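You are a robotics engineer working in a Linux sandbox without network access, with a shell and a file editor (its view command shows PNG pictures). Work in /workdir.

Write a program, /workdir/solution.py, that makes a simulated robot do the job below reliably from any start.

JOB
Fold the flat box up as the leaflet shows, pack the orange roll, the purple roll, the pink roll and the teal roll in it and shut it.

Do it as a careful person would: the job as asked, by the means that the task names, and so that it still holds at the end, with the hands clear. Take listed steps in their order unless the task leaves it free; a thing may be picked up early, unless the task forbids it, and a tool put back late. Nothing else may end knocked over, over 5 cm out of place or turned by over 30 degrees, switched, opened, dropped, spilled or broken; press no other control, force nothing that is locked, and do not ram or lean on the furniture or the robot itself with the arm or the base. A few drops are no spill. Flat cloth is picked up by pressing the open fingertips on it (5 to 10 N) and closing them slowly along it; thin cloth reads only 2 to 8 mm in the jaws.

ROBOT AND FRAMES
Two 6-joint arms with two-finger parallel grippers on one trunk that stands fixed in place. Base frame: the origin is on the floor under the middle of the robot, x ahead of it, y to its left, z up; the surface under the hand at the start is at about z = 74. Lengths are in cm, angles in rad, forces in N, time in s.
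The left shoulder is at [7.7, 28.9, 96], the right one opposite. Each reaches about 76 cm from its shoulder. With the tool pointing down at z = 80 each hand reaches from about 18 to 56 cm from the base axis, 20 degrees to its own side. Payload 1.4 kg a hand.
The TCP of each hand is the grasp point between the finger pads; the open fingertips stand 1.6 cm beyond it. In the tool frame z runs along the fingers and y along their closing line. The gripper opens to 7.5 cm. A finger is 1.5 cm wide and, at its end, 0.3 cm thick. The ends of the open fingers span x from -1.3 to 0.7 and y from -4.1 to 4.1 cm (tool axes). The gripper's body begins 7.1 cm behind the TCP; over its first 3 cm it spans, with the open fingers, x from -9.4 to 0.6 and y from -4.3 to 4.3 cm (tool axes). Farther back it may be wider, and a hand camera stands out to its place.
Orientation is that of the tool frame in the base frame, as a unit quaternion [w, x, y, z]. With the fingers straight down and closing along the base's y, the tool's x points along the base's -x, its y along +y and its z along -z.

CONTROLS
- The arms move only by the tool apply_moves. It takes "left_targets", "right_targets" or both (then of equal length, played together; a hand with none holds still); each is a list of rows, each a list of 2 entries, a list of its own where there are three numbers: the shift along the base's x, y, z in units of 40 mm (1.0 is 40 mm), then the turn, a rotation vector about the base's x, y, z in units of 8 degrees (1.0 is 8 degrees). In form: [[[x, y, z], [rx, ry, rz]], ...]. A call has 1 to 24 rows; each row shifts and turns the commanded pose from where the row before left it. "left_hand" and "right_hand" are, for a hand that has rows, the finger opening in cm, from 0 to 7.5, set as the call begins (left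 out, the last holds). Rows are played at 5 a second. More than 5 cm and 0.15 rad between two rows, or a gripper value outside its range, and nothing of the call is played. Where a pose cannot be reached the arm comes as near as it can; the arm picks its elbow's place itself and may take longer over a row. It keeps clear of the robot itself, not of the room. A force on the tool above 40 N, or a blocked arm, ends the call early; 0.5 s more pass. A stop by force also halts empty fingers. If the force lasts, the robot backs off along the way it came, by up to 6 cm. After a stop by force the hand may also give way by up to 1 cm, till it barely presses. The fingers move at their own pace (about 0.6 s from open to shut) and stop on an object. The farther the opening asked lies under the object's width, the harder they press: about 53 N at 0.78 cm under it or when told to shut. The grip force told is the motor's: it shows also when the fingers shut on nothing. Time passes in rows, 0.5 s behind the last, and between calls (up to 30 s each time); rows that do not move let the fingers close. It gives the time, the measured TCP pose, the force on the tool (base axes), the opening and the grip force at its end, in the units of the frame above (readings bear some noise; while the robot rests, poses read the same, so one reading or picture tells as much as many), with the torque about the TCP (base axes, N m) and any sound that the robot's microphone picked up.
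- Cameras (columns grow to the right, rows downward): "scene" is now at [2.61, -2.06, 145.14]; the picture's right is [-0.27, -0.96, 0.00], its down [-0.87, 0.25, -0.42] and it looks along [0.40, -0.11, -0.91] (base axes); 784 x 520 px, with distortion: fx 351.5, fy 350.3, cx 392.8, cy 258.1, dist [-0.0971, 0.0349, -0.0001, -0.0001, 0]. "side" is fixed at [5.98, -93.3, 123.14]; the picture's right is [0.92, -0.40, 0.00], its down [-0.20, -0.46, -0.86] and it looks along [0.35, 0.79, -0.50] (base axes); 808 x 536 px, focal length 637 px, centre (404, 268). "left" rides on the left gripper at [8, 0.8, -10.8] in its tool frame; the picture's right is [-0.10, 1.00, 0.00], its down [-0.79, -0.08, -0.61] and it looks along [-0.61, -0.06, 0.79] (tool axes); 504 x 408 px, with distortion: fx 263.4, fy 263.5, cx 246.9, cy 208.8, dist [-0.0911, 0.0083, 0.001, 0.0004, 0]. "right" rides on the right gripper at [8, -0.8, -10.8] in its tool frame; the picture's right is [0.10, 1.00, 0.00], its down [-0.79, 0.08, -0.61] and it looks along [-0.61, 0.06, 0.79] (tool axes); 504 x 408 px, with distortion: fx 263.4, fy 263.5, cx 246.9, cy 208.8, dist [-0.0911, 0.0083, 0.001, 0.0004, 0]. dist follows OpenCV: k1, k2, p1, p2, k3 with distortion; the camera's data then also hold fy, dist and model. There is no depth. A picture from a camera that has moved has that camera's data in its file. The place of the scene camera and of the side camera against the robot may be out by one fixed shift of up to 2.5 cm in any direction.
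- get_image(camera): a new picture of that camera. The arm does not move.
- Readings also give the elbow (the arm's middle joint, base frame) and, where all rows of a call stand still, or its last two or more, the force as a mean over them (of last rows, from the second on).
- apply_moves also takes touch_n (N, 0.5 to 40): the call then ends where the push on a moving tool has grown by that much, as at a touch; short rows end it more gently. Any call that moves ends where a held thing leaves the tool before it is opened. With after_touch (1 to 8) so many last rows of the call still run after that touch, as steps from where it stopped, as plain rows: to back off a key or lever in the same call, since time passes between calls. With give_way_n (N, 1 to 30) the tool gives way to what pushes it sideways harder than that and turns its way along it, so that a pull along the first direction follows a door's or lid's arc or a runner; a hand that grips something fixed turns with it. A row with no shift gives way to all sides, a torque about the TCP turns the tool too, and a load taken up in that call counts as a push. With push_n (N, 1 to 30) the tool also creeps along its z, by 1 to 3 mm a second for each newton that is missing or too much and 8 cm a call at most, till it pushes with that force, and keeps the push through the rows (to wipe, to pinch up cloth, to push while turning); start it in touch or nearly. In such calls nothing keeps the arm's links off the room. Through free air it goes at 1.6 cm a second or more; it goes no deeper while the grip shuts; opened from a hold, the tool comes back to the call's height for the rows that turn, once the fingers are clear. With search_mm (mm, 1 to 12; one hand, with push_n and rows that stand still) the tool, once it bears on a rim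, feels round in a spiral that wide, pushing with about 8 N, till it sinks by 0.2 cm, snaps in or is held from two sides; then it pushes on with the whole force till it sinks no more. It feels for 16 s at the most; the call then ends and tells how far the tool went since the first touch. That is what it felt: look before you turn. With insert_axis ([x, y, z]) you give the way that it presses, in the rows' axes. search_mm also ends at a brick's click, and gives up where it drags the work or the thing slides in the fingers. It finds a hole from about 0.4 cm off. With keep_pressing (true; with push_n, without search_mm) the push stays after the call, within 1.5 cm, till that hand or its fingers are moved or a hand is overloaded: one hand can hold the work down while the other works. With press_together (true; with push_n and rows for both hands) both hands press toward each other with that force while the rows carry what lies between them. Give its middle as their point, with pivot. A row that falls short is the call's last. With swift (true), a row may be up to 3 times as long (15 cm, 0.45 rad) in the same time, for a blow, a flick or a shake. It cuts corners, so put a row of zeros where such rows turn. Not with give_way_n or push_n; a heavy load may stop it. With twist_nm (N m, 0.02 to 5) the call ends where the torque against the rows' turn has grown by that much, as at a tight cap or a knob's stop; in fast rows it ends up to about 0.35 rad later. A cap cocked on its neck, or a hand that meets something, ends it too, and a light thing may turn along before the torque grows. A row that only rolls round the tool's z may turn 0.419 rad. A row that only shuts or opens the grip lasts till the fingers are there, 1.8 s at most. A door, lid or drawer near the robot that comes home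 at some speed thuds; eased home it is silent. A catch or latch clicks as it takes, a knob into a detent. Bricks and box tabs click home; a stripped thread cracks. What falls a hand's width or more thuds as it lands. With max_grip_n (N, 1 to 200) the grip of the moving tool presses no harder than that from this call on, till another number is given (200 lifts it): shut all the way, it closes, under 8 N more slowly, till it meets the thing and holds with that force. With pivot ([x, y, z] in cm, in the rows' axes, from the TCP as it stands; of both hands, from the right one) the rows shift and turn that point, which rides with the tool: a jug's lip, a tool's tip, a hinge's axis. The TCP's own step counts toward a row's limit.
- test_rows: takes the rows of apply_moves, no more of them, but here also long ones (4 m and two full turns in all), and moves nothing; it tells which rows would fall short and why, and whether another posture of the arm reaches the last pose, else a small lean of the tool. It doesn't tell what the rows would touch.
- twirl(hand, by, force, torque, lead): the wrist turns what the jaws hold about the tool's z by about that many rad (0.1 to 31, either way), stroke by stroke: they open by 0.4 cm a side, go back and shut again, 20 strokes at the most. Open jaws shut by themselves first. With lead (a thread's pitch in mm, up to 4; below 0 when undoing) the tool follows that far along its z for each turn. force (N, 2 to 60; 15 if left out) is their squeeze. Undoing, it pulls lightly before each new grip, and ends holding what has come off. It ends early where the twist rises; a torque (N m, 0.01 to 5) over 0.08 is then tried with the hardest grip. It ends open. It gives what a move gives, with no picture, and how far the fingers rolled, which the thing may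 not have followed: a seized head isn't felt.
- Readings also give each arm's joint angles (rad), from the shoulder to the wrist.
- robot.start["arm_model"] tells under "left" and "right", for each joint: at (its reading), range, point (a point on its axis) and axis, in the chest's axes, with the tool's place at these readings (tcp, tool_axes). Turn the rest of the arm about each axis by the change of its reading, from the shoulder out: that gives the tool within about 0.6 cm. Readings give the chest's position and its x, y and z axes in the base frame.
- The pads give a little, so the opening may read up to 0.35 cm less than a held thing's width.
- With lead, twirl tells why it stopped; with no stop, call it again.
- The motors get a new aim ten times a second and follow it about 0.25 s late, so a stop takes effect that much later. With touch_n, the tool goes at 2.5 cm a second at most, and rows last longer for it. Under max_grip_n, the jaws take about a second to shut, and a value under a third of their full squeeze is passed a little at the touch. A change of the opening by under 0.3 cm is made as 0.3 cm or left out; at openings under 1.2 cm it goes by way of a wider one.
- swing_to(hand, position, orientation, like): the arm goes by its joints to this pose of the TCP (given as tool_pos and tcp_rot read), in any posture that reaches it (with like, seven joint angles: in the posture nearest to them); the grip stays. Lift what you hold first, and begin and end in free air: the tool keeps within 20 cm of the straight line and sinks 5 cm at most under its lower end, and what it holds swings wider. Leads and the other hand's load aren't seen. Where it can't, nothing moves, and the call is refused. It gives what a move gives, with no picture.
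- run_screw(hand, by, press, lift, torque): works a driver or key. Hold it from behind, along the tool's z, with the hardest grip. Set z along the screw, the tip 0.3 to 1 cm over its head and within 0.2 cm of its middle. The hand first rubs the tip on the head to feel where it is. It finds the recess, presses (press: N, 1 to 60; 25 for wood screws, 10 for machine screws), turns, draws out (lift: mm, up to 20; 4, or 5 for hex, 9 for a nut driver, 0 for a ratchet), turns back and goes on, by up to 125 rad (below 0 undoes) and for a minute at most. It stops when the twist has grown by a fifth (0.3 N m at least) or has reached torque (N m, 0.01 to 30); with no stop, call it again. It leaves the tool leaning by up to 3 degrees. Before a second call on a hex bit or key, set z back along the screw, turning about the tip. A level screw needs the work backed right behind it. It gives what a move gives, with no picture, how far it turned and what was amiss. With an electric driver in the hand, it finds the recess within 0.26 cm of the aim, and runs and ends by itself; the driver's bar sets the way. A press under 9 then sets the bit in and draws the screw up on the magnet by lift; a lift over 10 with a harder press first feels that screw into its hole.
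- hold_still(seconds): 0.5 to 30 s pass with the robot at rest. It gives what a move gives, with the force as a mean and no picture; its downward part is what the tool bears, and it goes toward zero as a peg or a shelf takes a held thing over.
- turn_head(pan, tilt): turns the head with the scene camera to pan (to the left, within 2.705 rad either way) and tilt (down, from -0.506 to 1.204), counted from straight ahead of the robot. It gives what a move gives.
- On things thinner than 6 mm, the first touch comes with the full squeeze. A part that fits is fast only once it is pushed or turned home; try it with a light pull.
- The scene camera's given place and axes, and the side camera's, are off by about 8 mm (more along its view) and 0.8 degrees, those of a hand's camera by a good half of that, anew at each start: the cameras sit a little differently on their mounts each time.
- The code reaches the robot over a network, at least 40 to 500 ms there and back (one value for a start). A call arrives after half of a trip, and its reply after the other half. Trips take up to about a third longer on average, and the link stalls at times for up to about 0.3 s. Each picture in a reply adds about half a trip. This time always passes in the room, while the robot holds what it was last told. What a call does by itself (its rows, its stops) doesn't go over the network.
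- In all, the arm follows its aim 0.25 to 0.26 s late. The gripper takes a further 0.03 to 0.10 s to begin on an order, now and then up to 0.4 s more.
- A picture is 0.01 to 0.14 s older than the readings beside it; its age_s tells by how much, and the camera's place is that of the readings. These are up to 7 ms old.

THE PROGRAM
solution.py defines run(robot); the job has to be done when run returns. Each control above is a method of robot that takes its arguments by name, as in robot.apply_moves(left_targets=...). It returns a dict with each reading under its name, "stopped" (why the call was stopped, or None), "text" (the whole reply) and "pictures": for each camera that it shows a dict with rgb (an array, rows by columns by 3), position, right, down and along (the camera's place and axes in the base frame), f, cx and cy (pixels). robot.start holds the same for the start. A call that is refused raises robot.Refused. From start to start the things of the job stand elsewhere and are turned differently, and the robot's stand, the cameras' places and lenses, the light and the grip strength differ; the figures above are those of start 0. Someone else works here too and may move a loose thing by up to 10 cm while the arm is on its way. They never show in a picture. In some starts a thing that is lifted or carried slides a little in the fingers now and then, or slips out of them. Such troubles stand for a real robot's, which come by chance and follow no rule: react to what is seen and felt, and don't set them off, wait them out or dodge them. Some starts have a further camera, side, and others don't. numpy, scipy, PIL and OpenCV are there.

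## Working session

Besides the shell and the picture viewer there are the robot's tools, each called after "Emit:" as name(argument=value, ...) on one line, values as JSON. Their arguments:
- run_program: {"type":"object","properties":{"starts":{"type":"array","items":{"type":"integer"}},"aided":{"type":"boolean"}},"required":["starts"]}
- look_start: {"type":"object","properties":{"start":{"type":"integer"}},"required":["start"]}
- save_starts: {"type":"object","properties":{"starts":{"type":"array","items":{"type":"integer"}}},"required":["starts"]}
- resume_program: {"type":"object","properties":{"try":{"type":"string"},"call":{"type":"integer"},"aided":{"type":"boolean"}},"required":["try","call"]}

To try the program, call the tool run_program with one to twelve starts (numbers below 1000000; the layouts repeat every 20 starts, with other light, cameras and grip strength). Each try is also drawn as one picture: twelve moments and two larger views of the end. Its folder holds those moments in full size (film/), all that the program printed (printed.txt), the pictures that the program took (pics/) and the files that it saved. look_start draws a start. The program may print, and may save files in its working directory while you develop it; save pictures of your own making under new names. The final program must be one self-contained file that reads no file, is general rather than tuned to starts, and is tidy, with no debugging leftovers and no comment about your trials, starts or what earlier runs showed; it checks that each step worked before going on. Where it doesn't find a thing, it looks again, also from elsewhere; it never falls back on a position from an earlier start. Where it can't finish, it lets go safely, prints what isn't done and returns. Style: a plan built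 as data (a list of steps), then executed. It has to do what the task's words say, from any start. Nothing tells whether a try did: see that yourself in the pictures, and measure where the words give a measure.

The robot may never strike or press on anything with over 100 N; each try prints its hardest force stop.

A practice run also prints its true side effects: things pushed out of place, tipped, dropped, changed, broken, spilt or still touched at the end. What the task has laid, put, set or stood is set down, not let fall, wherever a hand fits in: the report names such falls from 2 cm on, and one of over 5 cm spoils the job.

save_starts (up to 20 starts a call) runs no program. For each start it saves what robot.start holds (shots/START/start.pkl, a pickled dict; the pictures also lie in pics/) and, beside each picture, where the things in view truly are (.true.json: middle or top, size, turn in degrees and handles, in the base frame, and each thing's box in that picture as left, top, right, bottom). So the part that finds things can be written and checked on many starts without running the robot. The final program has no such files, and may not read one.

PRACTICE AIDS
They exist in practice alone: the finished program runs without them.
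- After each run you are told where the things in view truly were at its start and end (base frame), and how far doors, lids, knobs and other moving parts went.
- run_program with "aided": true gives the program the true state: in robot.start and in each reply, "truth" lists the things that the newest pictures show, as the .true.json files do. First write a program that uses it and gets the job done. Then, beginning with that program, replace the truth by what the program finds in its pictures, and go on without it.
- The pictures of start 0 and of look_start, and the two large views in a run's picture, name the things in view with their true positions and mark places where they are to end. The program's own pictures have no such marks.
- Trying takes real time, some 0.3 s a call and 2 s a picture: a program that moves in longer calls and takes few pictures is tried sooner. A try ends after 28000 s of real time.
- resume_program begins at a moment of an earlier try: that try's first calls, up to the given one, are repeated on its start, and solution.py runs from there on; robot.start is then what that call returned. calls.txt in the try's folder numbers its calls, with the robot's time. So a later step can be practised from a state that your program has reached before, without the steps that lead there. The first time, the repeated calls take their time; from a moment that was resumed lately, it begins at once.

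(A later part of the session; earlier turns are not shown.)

```bash
cd /workdir && cat src/c_robot.py src/d_fold.py
```

```text
# ---------------------------------------------------------------- moving the arms

STIFFNESS = vec(8000, 8000, 8000, 1000, 1000, 1000)        # of the motors, N cm / rad
FLEX = vec(2, 2, 3, 10, 10, 10) * 1e-5                     # of what the motors do not read, rad / N cm
STICTION = vec(.005, -.003, .016, .0115, .014, .012)       # how far friction lets a joint trail, rad
STICTION_BY_REACH = vec(0, .00065, 0, 0, 0, 0)             # more of it for each cm that the wrist is out
MOST_GIVE, MOST_LEAD = .42, 9.3                             # an arm that trails by much more counts as blocked, rad and cm
SAG = vec(0, .0025, .005, 0, 0, 0)
PLATFORM = vec(-40, -42, 79), vec(16.6, 42, 86)             # corners of the plate that carries the arms
PARKED = {"left": vec(.2, -.3, .4, .9, 0, 0), "right": vec(-1, -.3, .4, .9, 0, 0)}
ERRORS = {"left": slice(3, 9), "right": slice(9, 15), "scene": slice(15, 21)}


class Stopped(Failed):
    """The robot ended a move early."""


def wrench(force, lever=(0, 0, 0)):
    """A force that acts at lever from the TCP."""
    return np.r_[force, np.cross(lever, force)]


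def block_distance(points, low, high):
    return np.linalg.norm(np.maximum(np.maximum(low - points, points - high), 0), axis=-1)


def cylinder_distance(points, middle, radius, top):
    out = np.linalg.norm(points[..., :2] - middle, axis=-1) - radius
    return np.hypot(np.maximum(out, 0), np.maximum(points[..., 2] - top, 0))


class Arm(Linkage):
    """One arm. Its true joints are the read ones plus an offset that the hand camera measures."""

    def __init__(self, name, start):
        points = np.array(start["arm_model"][name]["point"]) @ np.array(start["chest axes"]) + start["chest position"]
        super().__init__(vec(*points[0, :2], points[1, 2]))
        self.name = name
        self.offset = np.zeros(6)
        self.mounts = []
        self.unsure = False
        self.read(start)
        self.accept()
        (p, R), view = self.reading, View(start["pictures"][name])
        self.camera = R.T @ (view.eye - p), R.T @ view.R

    def read(self, reply):
        w, *xyz = reply[self.name + "_tcp_rot"]
        self.reading = vec(*reply[self.name + "_tool_pos"]), Rotation.from_quat([*xyz, w]).as_matrix()
        self.felt = vec(*reply[self.name + "_force"], *np.multiply(reply[self.name + "_torque"], 100))
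        self.opening = reply[self.name + "_opening"]
        self.squeeze = reply[self.name + "_finger_force"]

    def accept(self):
        """Take the measured pose as the commanded one, as the robot does after a stop."""
        self.told = self.reading
        self.aim = self.joints(*self.reading)
        self.slack, self.trim, self.load = np.zeros((3, 6))

    @property
    def q(self):
        q = self.joints(*self.reading) + self.offset
        torque = self.jacobian(q).T @ self.felt
        friction = 1.15 * self.stiction(q) * STIFFNESS
        return q + FLEX * (torque - np.clip(torque, -friction, friction))

    @property
    def now(self):
        return self.pose(self.q)

    @property
    def goal(self):
        return self.aim + self.offset

    def tip_error(self):
        """How far the fingertips are from where they were sent."""
        (p, R), (goal, axes) = self.now, self.pose(self.goal)
        return p - goal + TIP * (R - axes)[:, 2]

    def stiction(self, q):
        return STICTION + STICTION_BY_REACH * max(np.linalg.norm((self.frames(q)[0][4] - self.base)[:2]), 8)

    def margin(self, q, spare=STRETCHED):
        """How far joints are from their limits; negative where they cannot be reached."""
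        q = q - self.offset
        return np.minimum(q - LOWEST - spare, HIGHEST - q).min(-1)

    def raised(self, q, by):
        """Joints that have the hand higher up, its fingers swung outward where the reach asks for it."""
        p, R = self.pose(q)
        options = [self.joints(p + UP * by, turn(np.cross(p - self.base, UP) / 45, lean) @ R) for lean in (0, 6, 15, 30, 50)]
        return next((o for o in options if self.margin(o) > .02), q)

    def give(self, q, load):
        """How far the joints yield to a load that the hand exerts."""
        places, axes, p, _ = self.frames(q)
        return (np.cross(axes, p[..., None, :] - places) @ load[:3] + axes @ load[3:]) * (1 / STIFFNESS + FLEX)

    def command(self, q, load):
        """The pose to command so that the arm, for all its friction, gets to joints q and exerts load there."""
        aim = q - self.offset
        self.slack = np.clip(self.slack + 400 * (aim - self.aim), -1, 1)
        self.aim, self.load = aim, load
        lead = self.give(q, load) + self.slack * self.stiction(q)
        lead /= max(1, np.abs(lead).max() / MOST_GIVE, np.linalg.norm(self.jacobian(q)[:3] @ lead) / MOST_LEAD)
        ahead = aim + lead - SAG + self.trim
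        self.told = self.pose(np.clip(ahead, LOWEST + .004, HIGHEST - .004))
        return self.told


class Robot:
    """The two arms, and what is known of the things round them."""

    def __init__(self, api):
        self.api = api
        self.arms = {name: Arm(name, api.start) for name in HANDS}
        self.box = None
        self.leaflet = None
        self.bracing = None
        self.rolls = {}
        self.clicks = 0
        self.scene_error = np.zeros(6)
        self.doubt = np.diag(np.r_[np.zeros(15), 1.5, 1.5, 1.5, .012, .012, .012] ** 2)
        for name, arm in self.arms.items():
            J = arm.jacobian(arm.q)[:3]
            self.doubt[ERRORS[name], ERRORS[name]] = np.linalg.inv(np.diag(np.radians([1.5, 3, 3, 4, 2.5, 2.5]) ** -2) + J.T @ J)

    def take(self, reply):
        for arm in self.arms.values():
            arm.read(reply)
        self.clicks += str(reply.get("heard")).count("click")
        return reply

    def play(self, paths, grips=None, loads=None, squeeze=None, wait=0, again=2):
        """Play joint paths, one row a point. A hand's load grows to the given one over the first rows."""
        count = max(map(len, paths.values())) + wait
        poses = {}
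        for name, path in paths.items():
            arm = self.arms[name]
            if arm.margin(np.array(path), 0).min() < -.05:
                raise Failed(f"the {name} arm cannot reach there")
        for name, path in paths.items():
            arm = self.arms[name]
            before, after = arm.load, (loads or {}).get(name, np.zeros(6))
            shares = np.minimum(1, np.arange(1, count + 1) / min(4, count))[:, None]
            ramp = after if np.ndim(after) == 2 else before + (after - before) * shares
            poses[name] = [arm.told] + [arm.command(path[min(i, len(path) - 1)], ramp[min(i, len(ramp) - 1)])
                                        for i in range(count)]
        rows = {name: [] for name in paths}
        for i in range(count):
            steps = {name: (p[i + 1][0] - p[i][0], rotation_vector(p[i + 1][1] @ p[i][1].T)) for name, p in poses.items()}
            parts = 1 + int(max(max(np.linalg.norm(a) / 4.5, np.linalg.norm(b) / .14) for a, b in steps.values()))
            for name, (a, b) in steps.items():
                rows[name] += [[list(a / 4 / parts), list(np.degrees(b) / 8 / parts)]] * parts
        options = {name + "_hand": float(np.clip(width, 0, 7.5)) for name, width in (grips or {}).items()}
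        if squeeze:
            options["max_grip_n"] = squeeze
        beyond = max(np.linalg.norm(arm.told[0] - arm.pose(arm.aim)[0]) for arm in map(self.arms.get, paths))
        size = 24 if beyond < 7.5 else 2
        for i in range(0, max(map(len, rows.values())), size):
            reply = self.take(self.api.apply_moves(**{n + "_targets": r[i:i + size] for n, r in rows.items()}, **options))
            options = {}
            trouble = reply["stopped"] or next((f"{k}: {v}" for k, v in reply.items() if "out of reach" in k), None)
            if trouble:
                break
        else:
            return reply
        jolt = "force on the tool" in trouble and all(np.linalg.norm(self.arms[name].felt[:3]) < 12 for name in paths)
        self.recover(trouble, bool(reply["stopped"]), paths)
        if not again or not (jolt or "left the tool" in trouble):
            raise Stopped(trouble)
        rest = {name: path[np.abs(np.array(path) - self.arms[name].q).sum(1).argmin():] for name, path in paths.items()}
        return self.play(rest, grips, loads, squeeze, wait, again - 1)

    def recover(self, trouble, both, paths):
        """Take up the commands again after a stop, and with them the press of a hand that held the box."""
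        holder = self.bracing if both and self.bracing and self.bracing.name not in paths else None
        hold = holder and (holder.goal, holder.load)
        for name, arm in self.arms.items():
            if both or name in paths or name in trouble:
                arm.accept()
                arm.unsure |= "reach" in trouble
        for share in (.5, 1) if holder else ():
            self.play({holder.name: [hold[0]]}, loads={holder.name: share * hold[1]}, wait=2)

    def move(self, arm, *poses, step=1.5, swing=5, grip=None, load=None, **options):
        """Move one hand through poses on straight lines, by step cm or swing degrees a row at most."""
        path, last = [], arm.pose(arm.goal)
        for pose in poses or [last]:
            angle = np.degrees(np.linalg.norm(rotation_vector(pose[1] @ last[1].T)))
            count = max(1, int(np.ceil(max(np.linalg.norm(pose[0] - last[0]) / step, angle / swing))))
            path += [arm.joints(*between(last, pose, (i + 1) / count)) for i in range(count)]
            last = pose
        return self.play({arm.name: path}, None if grip is None else {arm.name: grip},
                         None if load is None else {arm.name: load}, **options)

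    def settle(self, arm, within=.12, tries=4, most=.03):
        """Trim the command until the hand is where it was sent."""
        for _ in range(tries):
            error = arm.goal - arm.q
            effects = arm.jacobian(arm.q, arm.now[0] + TIP * arm.now[1][:, 2]) * error * vec(1, 1, 1, 8, 8, 8)[:, None]
            if np.linalg.norm(effects.sum(1)) < within:
                return
            wrong = np.linalg.norm(effects, axis=0) > within / 2
            arm.trim = np.clip(arm.trim + error * (wrong & (arm.slack * np.sign(error) > .9)), -most, most)
            arm.slack = np.where(wrong, np.sign(error), arm.slack)
            self.move(arm, load=arm.load, wait=1)

    def land(self, arm, pose, gap=.6):
        """Lower the hand in short steps until it touches; how much higher than pose it does."""
        self.move(arm, lifted(pose, gap), step=.5, wait=1)
        for height in np.arange(gap, -2.5, -.3):
            p, R = arm.now
            above = (p - pose[0] + TIP * (R - pose[1])[:, 2])[2]
            if arm.felt[2] > 5.5 or above > height + .85:
                return above
            self.move(arm, lifted(pose, height - .3), wait=1)
        raise Failed("the fingers found nothing to stand on")

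    def rise(self, arm, by=5):
        self.play({arm.name: [arm.raised(arm.goal, height) for height in np.linspace(0, by, int(by) + 1)[1:]]})

    def other(self, arm):
        return self.arms["left" if arm.name == "right" else "right"]

    def clearance(self, arm, q, opening, box=None, touching=(), other=True, press=0, graze=1):
        """How far the arm stays from everything at joints q. The fingers may be on the panels named in touching."""
        centres, radii = arm.balls(q, opening)
        soft = centres[..., 2:] - TABLE
        if box or self.box:
            soft = np.concatenate([soft, (box or self.box).distances(centres)], -1)
        if touching:
            soft[..., :2 * len(FINGER_BALLS), :] += np.where(np.isin(["base"] + NAMES, ["base", *touching]), np.inf, graze)
        soft = soft.min(-1)
        as_told = arm.balls(q - arm.offset + arm.give(q, wrench(-1.2 * press * UP)), opening)[0]
        gaps = [soft, block_distance(centres, *PLATFORM) - .5, block_distance(as_told, *PLATFORM) - .5]
        own = np.linalg.norm(centres[..., None, :] - centres[..., None, UPPER_BALLS, :], axis=-1).min(-1) - 6.5
        own[..., UPPER_BALLS.start:UPPER_BALLS.stop + 7] = np.inf
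        gaps.append(own)
        if self.leaflet is not None:
            gaps.append((centres - self.leaflet[0]) @ self.leaflet[1])
        for place in self.rolls.values():
            gaps.append(cylinder_distance(centres, place, ROLL_RADIUS + .8 * ("rolls" not in touching), ROLL_FLOOR + ROLL_HEIGHT))
            gaps[-1][..., :2 * len(FINGER_BALLS)] += np.inf if "rolls" in touching else 0
        if other is not False:
            partner = self.other(arm)
            joints, width = (partner.goal[None], partner.opening) if other is True else (other, WIDE)
            places, sizes = partner.balls(joints, width)
            places, sizes = places.reshape(-1, 3), np.tile(sizes, len(places))
            squares = (centres ** 2).sum(-1)[..., None] + (places ** 2).sum(-1) - 2 * centres @ places.T
            gaps.append((np.sqrt(np.maximum(squares, 0)) - sizes).min(-1) - 2.7)
        return (np.min(gaps, 0) - radii).min(-1)

    def travel(self, arm, pose, grip=None):
        """Go to a pose through free air, round whatever is in the way."""
        start, end = arm.goal, arm.joints(*pose)
        if arm.margin(end, 0) < -.03:
            raise Failed(f"the {arm.name} arm cannot reach there")
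        width = max(arm.opening, grip or 0)

        def line(*stops):
            return np.concatenate([np.linspace(a, b, 2 + int(np.abs((b - a) * vec(55, 45, 40, 30, 28, 22)).max() / 2.5))[1:]
                                   for a, b in zip(stops, stops[1:])])

        raised = arm.raised
        ends = self.clearance(arm, np.array([start, end]), width)
        routes = [()] + [(raised(start, a), raised(end, b)) for a, b in ((4, 4), (9, 9), (3, 14), (14, 3), (18, 18))]
        random = np.random.default_rng(0)
        for _ in range(150):
            via = np.clip(raised((start + end) / 2, 8) + random.normal(0, .4, 6), LOWEST + .1, HIGHEST - .1)
            routes.append((raised(start, random.uniform(0, 14)), via, raised(end, random.uniform(0, 14))))
        best = -np.inf, None
        for route in routes:
            path = line(start, *route, end)
            steps = np.arange(1, len(path) + 1)
            wanted = np.minimum(2.5, np.minimum(ends[0] - .2 + .2 * steps, ends[1] - .4 + .2 * steps[::-1]))
            spare = (self.clearance(arm, path, width) - wanted).min()
            best = max(best, (spare, path), key=lambda pair: pair[0])
            if spare >= 0:
                break
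        if best[0] < -1.5:
            raise Failed(f"no free way for the {arm.name} hand")
        arm.trim = np.zeros(6)
        self.play({arm.name: best[1]}, None if grip is None else {arm.name: grip}, wait=2)
        if arm.unsure:
            *xyz, w = Rotation.from_matrix(arm.told[1]).as_quat()
            self.take(self.api.swing_to(hand=arm.name, position=list(arm.told[0]), orientation=[w, *xyz]))
            arm.unsure = False

    def park(self, arm):
        self.travel(arm, arm.pose(PARKED[arm.name]), WIDE)

    def make_way(self, arm, poses):
        """Park the other hand if it is near any of these poses."""
        partner = self.other(arm)
        q = arm.joints(np.array([p for p, _ in poses]), np.array([R for _, R in poses]))
        centres = [each.balls(joints, WIDE)[0].reshape(-1, 3) for each, joints in ((arm, q), (partner, partner.goal))]
        if np.linalg.norm(centres[0][:, None] - centres[1], axis=-1).min() < 18:
            self.park(partner)

    # ------------------------------------------------------------ looking

    def view(self, camera):
        """A new picture. A hand camera's pose is corrected by all that is known of its arm."""
        view = View(self.api.get_image(camera=camera)["pictures"][camera])
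        if camera in self.arms:
            arm = self.arms[camera]
            place, axes = arm.camera
            arm.reading = placed(view.eye, view.R @ axes.T, place)
            if len(arm.mounts) < 5 and (arm.opening > 5 or not arm.mounts):
                arm.mounts.append(mount_shift(view, arm.reading, arm.opening))
            p, R = arm.now
            view.eye, view.R = p + R @ (place + np.median(arm.mounts, 0)), R @ axes
        else:
            view.shift(self.scene_error)
        balls = [[part[:-4 if name == camera else None] for part in arm.balls(arm.q, arm.opening)]
                 for name, arm in self.arms.items()]
        view.balls = np.vstack([b[0] for b in balls]), np.concatenate([b[1] for b in balls]) + .1
        return view

    def look(self, camera, ranges=None, slid=.6, view=None):
        """Measure the box with a camera, and with it that camera's own errors.

        ranges gives for each crease in doubt the span that its angle may lie in;
        slid is how far the box may have moved.
        """
        view, box, ranges = view or self.view(camera), self.box, ranges or {}
        link = np.zeros((6, 21))
        link[:, :3] = -np.array([[*X, 0, 0, 0], [*Y, 0, 0, 0], np.radians([*np.cross(UP, view.eye - box.origin), *UP])]).T
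        arm = self.arms.get(camera)
        link[:, ERRORS[camera]] = arm.jacobian(arm.q, view.eye) if arm else np.eye(6)
        loose = {name: 3.0 for name in NAMES[1:] if box.angles[name] and name not in ranges}
        tries = []
        for far in (slid, 2.5 + slid):
            doubt = self.doubt + np.diag(np.r_[far, far, 3 * far, np.zeros(18)] ** 2)
            prior = link @ doubt @ link.T + np.diag(vec(.15, .15, .15, .007, .007, .007) ** 2)
            fit = best_fit(view, box, prior, loose if arm else {}, ranges)
            tries.append((fit.score - 8 * len(tries), fit, doubt, prior))
            if fit.agree > .8 * fit.count:
                break
        _, fit, doubt, prior = max(tries, key=lambda each: each[0])
        self.seen = fit
        if not fit.good:
            raise Failed("the box is not seen where it should be")
        gain = doubt @ link.T @ np.linalg.inv(prior)
        change = gain @ fit.change
        self.doubt = doubt - gain @ (prior - fit.spread) @ gain.T
        for name, each in self.arms.items():
            each.offset = each.offset + change[ERRORS[name]]
        self.scene_error = self.scene_error + change[ERRORS["scene"]]
        self.box = Box(box.place + change[:3], fit.box.angles)
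        return fit


# ---------------------------------------------------------------- placing a hand

def tool(line, roll=0, lean=0, flip=1):
    """Fingers down and closing along the level way line. roll lifts the finger on that side,
    lean swings the fingers to the left of line, and flip = -1 puts the camera on the other side."""
    y = line * flip
    return turn(np.cross(line, UP), roll) @ turn(line, lean) @ np.c_[np.cross(UP, y), y, -UP]


def placed(point, R, tip=(0, 0, TIP)):
    """The pose that brings a point of the tool to a point in the room."""
    return point - R @ np.asarray(tip, float), R


def lifted(pose, by):
    return pose[0] + UP * by, pose[1]


def merit(robot, arm, poses, opening=WIDE, **options):
    """How well the arm takes all these poses: negative if one is out of reach or not clear."""
    q = arm.joints(np.array([p for p, _ in poses]), np.array([R for _, R in poses]))
    margin = arm.margin(q).min()
    if margin < 0 or np.abs(np.diff(q[:, 5])).max(initial=0) > 2.5:
        return margin - 9
    return min(margin * 10 - .4, robot.clearance(arm, q, opening, **{'touching': NAMES, **options}).min())


def choose(options, rate, what):
    """The option with the highest rating, which has to be positive."""
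    options = list(options)
    ratings = [rate(option) for option in options]
    if max(ratings) <= 0:
        raise Failed(f"no way to {what}")
    return options[int(np.argmax(ratings))]
```

```bash
cd /workdir && cat src/e_roll.py src/f_twist.py
```

```text
# ---------------------------------------------------------------- folding a panel off the table

STICKS, SLIDES = 36, 62  # slants between a panel and a pad: below one its edge sticks, above the other it slides
PRESS, INWARD = 22, 2    # how the thumb bears on the card, N
CREASE_YIELD = 1.25      # N cm for each cm of crease
CREASE_LENGTH = {name: 3.5 if "ear" in name else 15 if "wing" in name else 14.4 if name == "flap" else 16 for name in NAMES}
WIDTH = {"far side": 3.92, "near side": 3.92, "front wall": 3.89, "wall top": .68, "inner wall": 3.71,
         "back wall": 3.92, "lid": 16.27, "flap": 3.1, "far wing": 3.1, "near wing": 3.1}


def springs_back_to(angle):
    return np.maximum(.6 * (angle - 13), 0)


def crease_torque(name, angle, rest):
    return CREASE_YIELD * CREASE_LENGTH[name] * np.clip((angle - rest) / (15 + rest / 1.5), -1, 1)


def heading(degrees):
    return vec(cos(degrees), sin(degrees))


def cross(a, b):
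    return a[0] * b[1] - a[1] * b[0]


class Section:
    """A hand in a cut across a chain of panels. Points are (out, up) from the first crease, which lies on the table."""

    def __init__(self, robot, arm, chain, along, lean, flip):
        self.robot, self.arm, self.chain = robot, arm, chain
        self.along, self.lean, self.flip = along, lean, flip
        self.widths = np.array([WIDTH[name] for name in chain])
        self.aim()

    def aim(self):
        middle, self.axis = self.robot.box.crease(self.chain[0])
        self.axis = unit(self.axis * [1, 1, 0])
        self.middle, self.out = middle + self.axis * self.along, np.cross(UP, self.axis)
        self.rests = np.array([self.robot.box.angles[name] for name in self.chain])

    def point(self, out, up):
        return self.middle + self.out * out + UP * up

    def pose(self, point, roll, side=0, back=0):
        """The hand with its fingertips' line through point, which lies side cm outward of the jaws' middle."""
        R = tool(self.out, roll, self.lean, self.flip)
        corner = .55 * np.sign(self.lean * self.flip)
        return placed(self.point(*(point + back * heading(roll + 90))), R, (corner, self.flip * side, TIP))

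    def thumbed(self, roll, opening, thumb, back=0):
        return self.pose(thumb, roll, -opening / 2, back)

    def load(self, pose, point, force, twist=0):
        """A force (out, up) at a point, and a torque that folds."""
        return wrench(self.out * force[0] + UP * force[1], self.point(*point) - pose[0]) + np.r_[0, 0, 0, self.axis * twist]

    def bent(self, total):
        """The creases' angles where they share alike in raising the last panel to this angle."""
        return self.rests + (total - self.rests.sum()) / len(self.chain)

    def corners(self, angles):
        slopes = np.cumsum(angles)
        return np.cumsum(np.c_[np.r_[0, self.widths * cos(slopes)], np.r_[0, self.widths * sin(slopes)]], 0)

    def edge(self, angles):
        """The outer rim of the last panel's edge."""
        return self.corners(angles)[-1] + HALF * heading(sum(angles) - 90)

    def grip(self, total, inset, depth, steepest=90):
        """The roll, the opening and the thumb's place that hold the panel at an angle; None if there are none.

        The thumb stands inset from the crease. The edge sticks depth up the other pad until the panel slants
        enough to let it slide.
        """
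        roll, way, deep = 0, heading(total), .38 * self.widths.sum()

        def roll_for(depth):
            roll = np.degrees(np.arctan2(*edge[::-1]) - np.arcsin(min(1, depth / np.linalg.norm(edge))))
            return roll if total - roll < 90 else np.degrees(np.arctan2(*(edge - depth * way)[::-1]))

        for _ in range(2):
            thumb = vec(-inset, HALF + .28 * sin(np.clip(roll, 0, steepest)))
            edge = self.edge(self.bent(total)) - thumb
            roll = roll_for(np.interp(total - roll_for(depth), (SLIDES, SLIDES + 25), (depth, deep)))
        locked, roll = roll > steepest > total - SLIDES, min(roll, steepest)
        opening = edge @ heading(roll) if total - roll < 90 else cross(edge, way) / sin(total - roll)
        return None if locked or opening < 1.3 or edge @ heading(roll) < .45 else (roll, opening, thumb)

    def pinch(self, angles, roll, depth, back=0):
        """With the edge depth up the outer pad and the inner fingertip on the panel: the pose and the opening."""
        slant = min(sum(angles) - roll, 90)
        opening = (depth * cos(slant) + 2 * HALF) / sin(slant)
        return self.pose(self.edge(angles), roll, opening / 2, back - depth), opening

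    def bending(self, pose, angles, press):
        """The load that bends the creases while it keeps the first one on the table."""
        return self.load(pose, (0, 0), (0, -press), crease_torque(self.chain[0], angles[0], self.rests[0]))

    def room(self, poses, opening, press=5, also=()):
        """For each pose how well the arm takes it; negative if it does not."""
        q = self.arm.joints(np.array([p for p, _ in poses]), np.array([R for _, R in poses]))
        touching = [PANELS[self.chain[0]][0]] + family(self.chain[0]) + list(also)
        return np.minimum(self.arm.margin(q) * 10 - .5, self.robot.clearance(self.arm, q, opening, None, touching, False, press) - .3)


def sections(robot, chain, alongs=(0, -1.5, 1.5, -3, 3), leans=(0, -10, 10, -20, 20)):
    return [Section(robot, arm, chain, along, lean, flip)
            for arm in robot.arms.values() for along in alongs for lean in leans for flip in (1, -1)]


def first_grip(cut):
    """How far behind the crease the thumb can stand, and how far up the other pad the edge then lies."""
    width, rest = cut.widths.sum(), cut.rests.sum()
    depth = np.clip(cut.edge(cut.rests)[1], 0, (.38 if rest < 50 else .6) * width)
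    return next(d for d in np.arange(width + 1.5 - .6 * (rest < 50), 0, -.05) if cut.grip(rest, d, depth)[1] < 6.6), depth


def best_section(robot, chain):
    """The hand and its place that fold a chain best, and a rating that is negative if none does."""
    cuts = sections(robot, chain)
    inset, depth = first_grip(cuts[0])
    first, opening, thumb = cuts[0].grip(cuts[0].rests.sum(), inset, depth)
    rolls = np.r_[first, np.arange(38, first, -5.)[::-1]]

    def rate(cut):
        poses = [cut.thumbed(first, opening, thumb, 7)] + [cut.thumbed(roll, opening, thumb) for roll in rolls]
        rooms = np.minimum.accumulate(cut.room(poses, WIDE, PRESS))[1:]
        cut.steepest, room = rolls[rooms > 0].max(initial=0), rooms[rolls >= 20][0]
        leaning = abs(cut.lean) / (45 if depth > .6 else 4)
        return room if room < 0 else max(.01, min(room, 1.5) + cut.steepest / 12 - leaning - abs(cut.along) / 20)

    return max(((rate(cut), cut) for cut in cuts), key=lambda pair: pair[0])


def plant_thumb(robot, chain):
    """Press one finger on the card behind a crease, with the other just outside the panel's edge."""
    rating, cut = best_section(robot, chain)
    if rating < 0:
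        raise Failed(f"no way to fold the {chain[-1]}")
    arm, (inset, depth) = cut.arm, first_grip(cut)
    roll, opening, thumb = cut.grip(cut.rests.sum(), inset, depth)
    roll -= 1.5
    note("thumb", chain, arm.name, cut.along, cut.lean, cut.flip, cut.steepest, f"rest {cut.rests.sum():.0f} inset {inset:.1f} depth {depth:.1f}")
    robot.make_way(arm, [cut.thumbed(roll, opening, thumb, 7), cut.thumbed(cut.steepest, opening, thumb)])
    robot.travel(arm, cut.thumbed(roll, opening, thumb, 7), WIDE)
    robot.look(arm.name)
    cut.aim()
    robot.move(arm, cut.thumbed(roll, opening + .2, thumb, 1.2), step=1, wait=1)
    robot.settle(arm, .25)
    cut.middle += UP * robot.land(arm, cut.thumbed(roll, opening + .2, thumb))
    down = cut.thumbed(roll, opening, thumb)
    robot.move(arm, down, load=cut.load(down, thumb, (0, -2)), grip=opening - .2, squeeze=20, wait=3)
    for share in (.5, 1):
        robot.move(arm, load=cut.load(down, thumb, (0, -PRESS * share)), wait=3)
    return cut, inset, depth


def lift_thumb(robot, cut, inset, roll, reached):
    thumb = vec(-inset, 2 * HALF)
    back = cut.thumbed(np.clip(roll, 12, 25), WIDE, thumb)
    robot.move(cut.arm, back, swing=7, load=cut.load(back, thumb, (0, -.6 * PRESS)), grip=WIDE, wait=2)
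    robot.move(cut.arm, load=cut.load(back, thumb, (0, -1)), wait=3)
    robot.rise(cut.arm)
    robot.box = robot.box.folded(dict(zip(cut.chain, np.maximum(cut.rests, springs_back_to(cut.bent(reached))))))


def fold(robot, chain):
    """Start a flat panel's fold: with the thumb planted, the other finger carries its edge up by friction."""
    cut, inset, depth = plant_thumb(robot, chain)
    arm, reached, waits = cut.arm, cut.rests.sum(), 0
    roll, opening, thumb = cut.grip(reached, inset, depth)
    robot.move(arm, load=cut.load(arm.pose(arm.goal), thumb, (-INWARD, -PRESS)), grip=0, squeeze=20 if reached < 3 else 11, wait=3)
    trace(f"total {reached:.0f} roll {roll:.0f} opening {opening:.2f} wider {arm.opening + .25 - opening:.2f} inset {inset:.2f}")
    inset += np.clip(arm.opening + .25 - opening, -.8, .3)
    while waits < 3 and inset > .2:
        total = next((t for t in reached + vec(10, 7, 4) if t < 70 and cut.grip(t, inset, depth, cut.steepest)), None)
        if total is None:
            break
        roll, opening, thumb = cut.grip(total, inset, depth, cut.steepest)
        goal = cut.thumbed(roll, opening, thumb)
        try:
            robot.move(arm, goal, swing=4.5, load=cut.load(goal, thumb, (-INWARD, -PRESS), 25))
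        except Stopped:
            break
        wider = arm.opening + .25 - opening
        trace(f"total {total:.0f} roll {roll:.0f} opening {opening:.2f} wider {wider:.2f} inset {inset:.2f}")
        if wider < -.7:
            break
        if wider < 0:
            inset += wider / cos(roll)
            cut.middle += cut.out * wider / cos(roll)
        reached, waits = (reached, waits + 1) if wider > .4 else (total, 0)
    lift_thumb(robot, cut, inset, roll, reached)


def flatten(robot, chain, most):
    """Push a steep panel over to the angle most: with the thumb planted, the other fingertip pushes its face."""
    cut, inset, depth = plant_thumb(robot, chain)
    arm, reached, roll = cut.arm, cut.rests.sum(), 0
    for total in np.linspace(reached, most, 8)[1:]:
        grip = cut.grip(total, inset, depth, cut.steepest)
        if not grip:
            break
        roll, opening, thumb = grip
        goal = cut.thumbed(roll, opening, thumb)
        try:
            robot.move(arm, goal, swing=4.5, grip=opening - .25, squeeze=20, load=cut.load(goal, thumb, (-INWARD, -PRESS), 10), wait=1)
        except Stopped:
            break
        trace(f"total {total:.0f} roll {roll:.0f} opening {opening:.2f} wider {arm.opening + .25 - opening:.2f} inset {inset:.2f}")
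        reached = total
    lift_thumb(robot, cut, inset, roll, reached)


def take_edge(robot, cut, roll, depth, closed, press):
    """Straddle a raised edge and shut the jaws on it, while the panel rises to the angles closed."""
    arm = cut.arm
    robot.travel(arm, cut.pinch(cut.rests, roll, depth, depth + 5)[0], 6)
    robot.look(arm.name)
    cut.aim()
    pose, opening = cut.pinch(cut.rests, roll, depth)
    robot.move(arm, cut.pinch(cut.rests, roll, depth, depth + 1)[0], step=1, grip=opening + 1.2, wait=1)
    robot.settle(arm, .25)
    if cut.edge(cut.rests)[1] - depth * cos(roll) < .4:
        cut.middle += UP * robot.land(arm, pose)
    else:
        robot.move(arm, pose, step=.4, wait=2)
    for share in (1 / 3, 2 / 3, 1):
        cut.middle += UP * .1
        angles = cut.rests + (closed - cut.rests) * share
        pose, opening = cut.pinch(angles, roll, depth)
        robot.move(arm, pose, load=cut.bending(pose, angles, press), grip=opening * (opening > 1.2), squeeze=200, step=.6, wait=2)


def steer(robot, cut, start, end, depth, press, wait=0):
    """Bend a pinched panel's chain from one set of angles to another."""
    count = max(1, int(np.ceil(max(np.abs(np.cumsum(end - start)).max() / 20, np.linalg.norm(cut.edge(end) - cut.edge(start)) / 5))))
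    for i in range(count):
        stages = [start + (end - start) * (i + share) / count for share in (.25, .5, .75, 1)]
        poses = [cut.pinch(angles, sum(angles) - 90, depth)[0] for angles in stages]
        robot.move(cut.arm, *poses, swing=9, step=3, load=cut.bending(poses[-1], stages[-1], press), wait=wait * (i == count - 1))
        cut.rests = np.maximum(cut.rests, springs_back_to(stages[-1]))


def curl(robot, chain, most=165):
    """Pinch a raised panel and turn it over, so that it springs back to a steep angle."""
    press, rolls = 5 * len(chain), np.arange(-25, most - 89, 5.)

    def depth_at(cut, roll):
        return min(2.2, (cut.edge(cut.rests)[1] + HALF) / cos(roll), (cut.widths[-1] - .6) * sin(cut.rests.sum() - roll))

    def rate(cut):
        turning = cut.room([cut.pinch(cut.bent(90 + roll), roll, 2)[0] for roll in rolls], 1)
        entering = cut.room([cut.pinch(cut.rests, roll, depth_at(cut, roll), back)[0] for roll in rolls[:6] for back in (0, 6)], 6)
        starts = np.flatnonzero(np.minimum(turning[:6], entering.reshape(-1, 2).min(1)) > 0)
        if not len(starts):
            return -1
        first = starts[np.abs(rolls[starts] - np.clip(cut.rests.sum() - 40, -25, 0)).argmin()]
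        cut.rolls = rolls[first], rolls[first + np.argmax(np.r_[turning[first:], -1] < 0) - 1]
        return cut.rolls[1] - .4 * max(cut.rolls[0] - cut.rests.sum() + 40, 0) - abs(cut.lean) / 6 - abs(cut.along) / 3

    cut = choose(sections(robot, chain, leans=range(-30, 31, 10)), rate, f"turn the {chain[-1]} over")
    arm, (first, last) = cut.arm, cut.rolls
    depth = depth_at(cut, first)
    note("curl", chain, arm.name, cut.along, cut.lean, cut.flip, cut.rolls, round(depth, 1))
    closed, over = cut.bent(90 + first), cut.bent(90 + last)
    robot.make_way(arm, [cut.pinch(cut.bent(90 + roll), roll, depth, back)[0] for roll in (first, last / 2, last) for back in (0, 7)])
    take_edge(robot, cut, first, depth, closed, press)
    steer(robot, cut, closed, over, depth, press, wait=2)
    eased = cut.bent(max(cut.rests.sum(), 90 + first))
    steer(robot, cut, over, eased, depth, 1, wait=1)
    robot.move(arm, grip=3, wait=3)
    robot.move(arm, cut.pinch(eased, sum(eased) - 90, depth, depth + 4)[0], step=1.2, grip=4)
    robot.box = robot.box.folded(dict(zip(chain, cut.rests)))
    return cut


# ---------------------------------------------------------------- folding a raised panel, with the other hand holding the box

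def joints_of(arm, poses):
    return arm.joints(np.array([p for p, _ in poses]), np.array([R for _, R in poses]))


def pinched(box, name, point, way, flip, back=0):
    """The hand with its fingertips round a point of a panel, pointing along way (both as on the flat blank)."""
    R = box.turns[NAMES.index(name)] @ np.c_[np.cross(UP * flip, way), UP * flip, way]
    return placed(box.on(name, point), R, (0, 0, TIP + back))


def brace_pose(robot, arm, spots, partner, press=5, later=()):
    """A pose that presses the shut fingers on one of these spots, clear of the partner's joints; None if there is none."""
    if robot.bracing is arm and robot.clearance(arm, arm.goal, 0, touching=NAMES, other=partner) > 0:
        return arm.pose(arm.goal)
    slants = [(roll, lean) for roll in (0, 15, -15, 30, -30, 45, -45) for lean in (0, 20, -20, -40)]
    options = [(placed(robot.box.at((*spot, 2 * HALF)[:3]), tool(turn(UP, heading) @ X, *slant)), np.hypot(*slant))
               for spot in spots for heading in range(0, 360, 30) for slant in slants]
    q = np.array([joints_of(arm, [lifted(pose, by) for pose, _ in options]) for by in (0, 5)])
    ratings = np.minimum(arm.margin(q).min(0) * 10 - .6, 2)
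    flat = [name for name, R in zip(NAMES, robot.box.turns) if R[2, 2] > cos(15)]
    flat += [name for name, gap in zip(NAMES, robot.box.distances(options[0][0][0] + TIP * options[0][0][1][:, 2])) if gap < 1.5]
    for i in np.flatnonzero(ratings > 0):
        ratings[i] = min(ratings[i], robot.clearance(arm, q[:, i], 0, None, flat, partner, press, -.5).min(),
                         *(robot.clearance(arm, q[0, i], 0, box, flat, False, 0, .3) for box in later))
    ratings += (ratings > 0) * (1 - np.array([slant for _, slant in options]) / 50)
    return options[ratings.argmax()][0] if ratings.max() > 0 else None


def brace(robot, arm, pose, press=5, slant=0):
    """Hold the box down with one hand."""
    if pose is None:
        raise Failed("no way to hold the box")
    if robot.bracing is arm and np.allclose(pose[0], arm.pose(arm.goal)[0]):
        return
    let_go(robot)
    note("brace", arm.name, ((pose[0] + TIP * pose[1][:, 2] - robot.box.origin) @ robot.box.R).round(1), (pose[1][:, 2] @ robot.box.R).round(1))
    robot.make_way(arm, [pose, lifted(pose, 6)])
    robot.travel(arm, lifted(pose, 5), 0)
    pose = lifted(pose, robot.land(arm, pose))
    for force in np.r_[np.arange(7, press - 2, 7), press + vec(0, 3, 6, 9)]:
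        robot.move(arm, pose, load=wrench((slant - UP) * force, TIP * pose[1][:, 2]), wait=2)
        if force >= press and (arm.felt[2] > .75 * press or np.linalg.norm(arm.told[0] - pose[0]) > MOST_LEAD - 1.5):
            break
    robot.bracing = arm


def let_go(robot):
    arm, robot.bracing = robot.bracing, None
    if arm:
        robot.move(arm, wait=4)
        robot.rise(arm)


def ear_grips(name):
    """Ways to pinch an ear near its end (point, way, flip), each with the angle at which the inner finger meets the side."""
    side, end = np.sign(PANELS[name][1])
    out, depth = 4.05 if end > 0 else 3.65, 1.75
    for slant in (0, -12, 12, -25, -35):
        way = vec(-side * cos(slant), end * sin(slant), 0)
        for flip in (1, -1):
            edge_slant = slant + 45 * (np.cross(UP * flip, way)[1] * end > 0)
            room = out - .55 - depth * np.tan(np.radians(edge_slant))
            yield (vec(side * (12.07 - depth), end * (8.3 + out), 0), way, flip), min(180 - np.degrees(np.arctan2(.9, room)), 165)


def fold_ear(robot, name):
    """Pinch an ear from above and turn it until it nearly lies on its side wall; it springs back to about a right angle."""
    rest, wall = robot.box.angles[name], PANELS[name][0]

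    def turned(grip, angle):
        return pinched(robot.box.folded({wall: 90, name: angle}), name, *grip)

    def astride(grip, angle, back):
        return placed(robot.box.on(name, grip[0]), turned(grip, angle)[1], (0, 0, TIP + back))

    def span(arm, grip, most):
        angles = np.arange(most, rest - 1, -7.)[::-1]
        q = joints_of(arm, [turned(grip, angle) for angle in angles] + [astride(grip, angle, 6) for angle in angles[:5]])
        room = np.minimum(arm.margin(q) * 10 - .6, robot.clearance(arm, q, 3, None, [name, wall], False) - .5)
        for first in np.flatnonzero(np.minimum(room[:5], room[len(angles):]) > 0)[:1]:
            angles = angles[first:first + np.argmax(np.r_[room[first:len(angles)], -1] < 0)]
            if springs_back_to(angles[-1]) > max(rest + 2, 70):
                yield angles[-1] - first - 4 * abs(grip[1][1]) - 3 * (robot.bracing is arm), arm, grip, angles

    side = np.sign(PANELS[name][1][0])
    spots = [(-6 * side, 15.5), (0, 15.5), (-6 * side, 11), (-5 * side, -5), (-5 * side, -18)]
    options = [option for arm in robot.arms.values() for grip, most in ear_grips(name) for option in span(arm, grip, most)]
    for _, arm, grip, angles in sorted(options, key=lambda option: -option[0])[:8]:
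        poses = [astride(grip, angles[0], 6), lifted(turned(grip, 90), 4)] + [turned(grip, angle) for angle in angles[::-3]]
        hold = brace_pose(robot, robot.other(arm), spots, joints_of(arm, poses))
        if hold is not None:
            break
    else:
        raise Failed(f"no way to turn the {name}")
    note("ear", name, arm.name, *grip, angles[[0, -1]])
    brace(robot, robot.other(arm), hold)
    robot.travel(arm, astride(grip, angles[0], 6), 5.5)
    robot.look(arm.name)
    robot.move(arm, astride(grip, angles[0], 3), step=1, wait=1)
    robot.settle(arm, .25)
    robot.move(arm, astride(grip, angles[0], 0), step=.7, wait=1)
    robot.move(arm, turned(grip, angles[0]), step=.5, grip=0, squeeze=200, wait=4)
    if arm.opening < .08 and not globals().get("MOCK"):
        raise Failed(f"the fingers missed the {name}")
    axis, done = robot.box.folded({wall: 90}).crease(name)[1], 1
    while done < len(angles) and arm.felt[3:] @ -axis < 25:
        stop = max(min(done + 7, len(angles) - 3), done + 1)
        robot.move(arm, *(turned(grip, angle) for angle in angles[done:stop]), swing=8, load=np.r_[0, 0, 0, 4 * axis], wait=1)
        done = stop
    rest = max(rest, springs_back_to(angles[done - 1]))
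    robot.box = robot.box.folded({name: rest})
    robot.move(arm, *(turned(grip, angle) for angle in np.linspace(angles[done - 1], rest, 11)), astride(grip, rest, 0), swing=8, wait=1)
    robot.move(arm, grip=3, wait=3)
    robot.move(arm, astride(grip, rest, 3.5), step=1.2)
```

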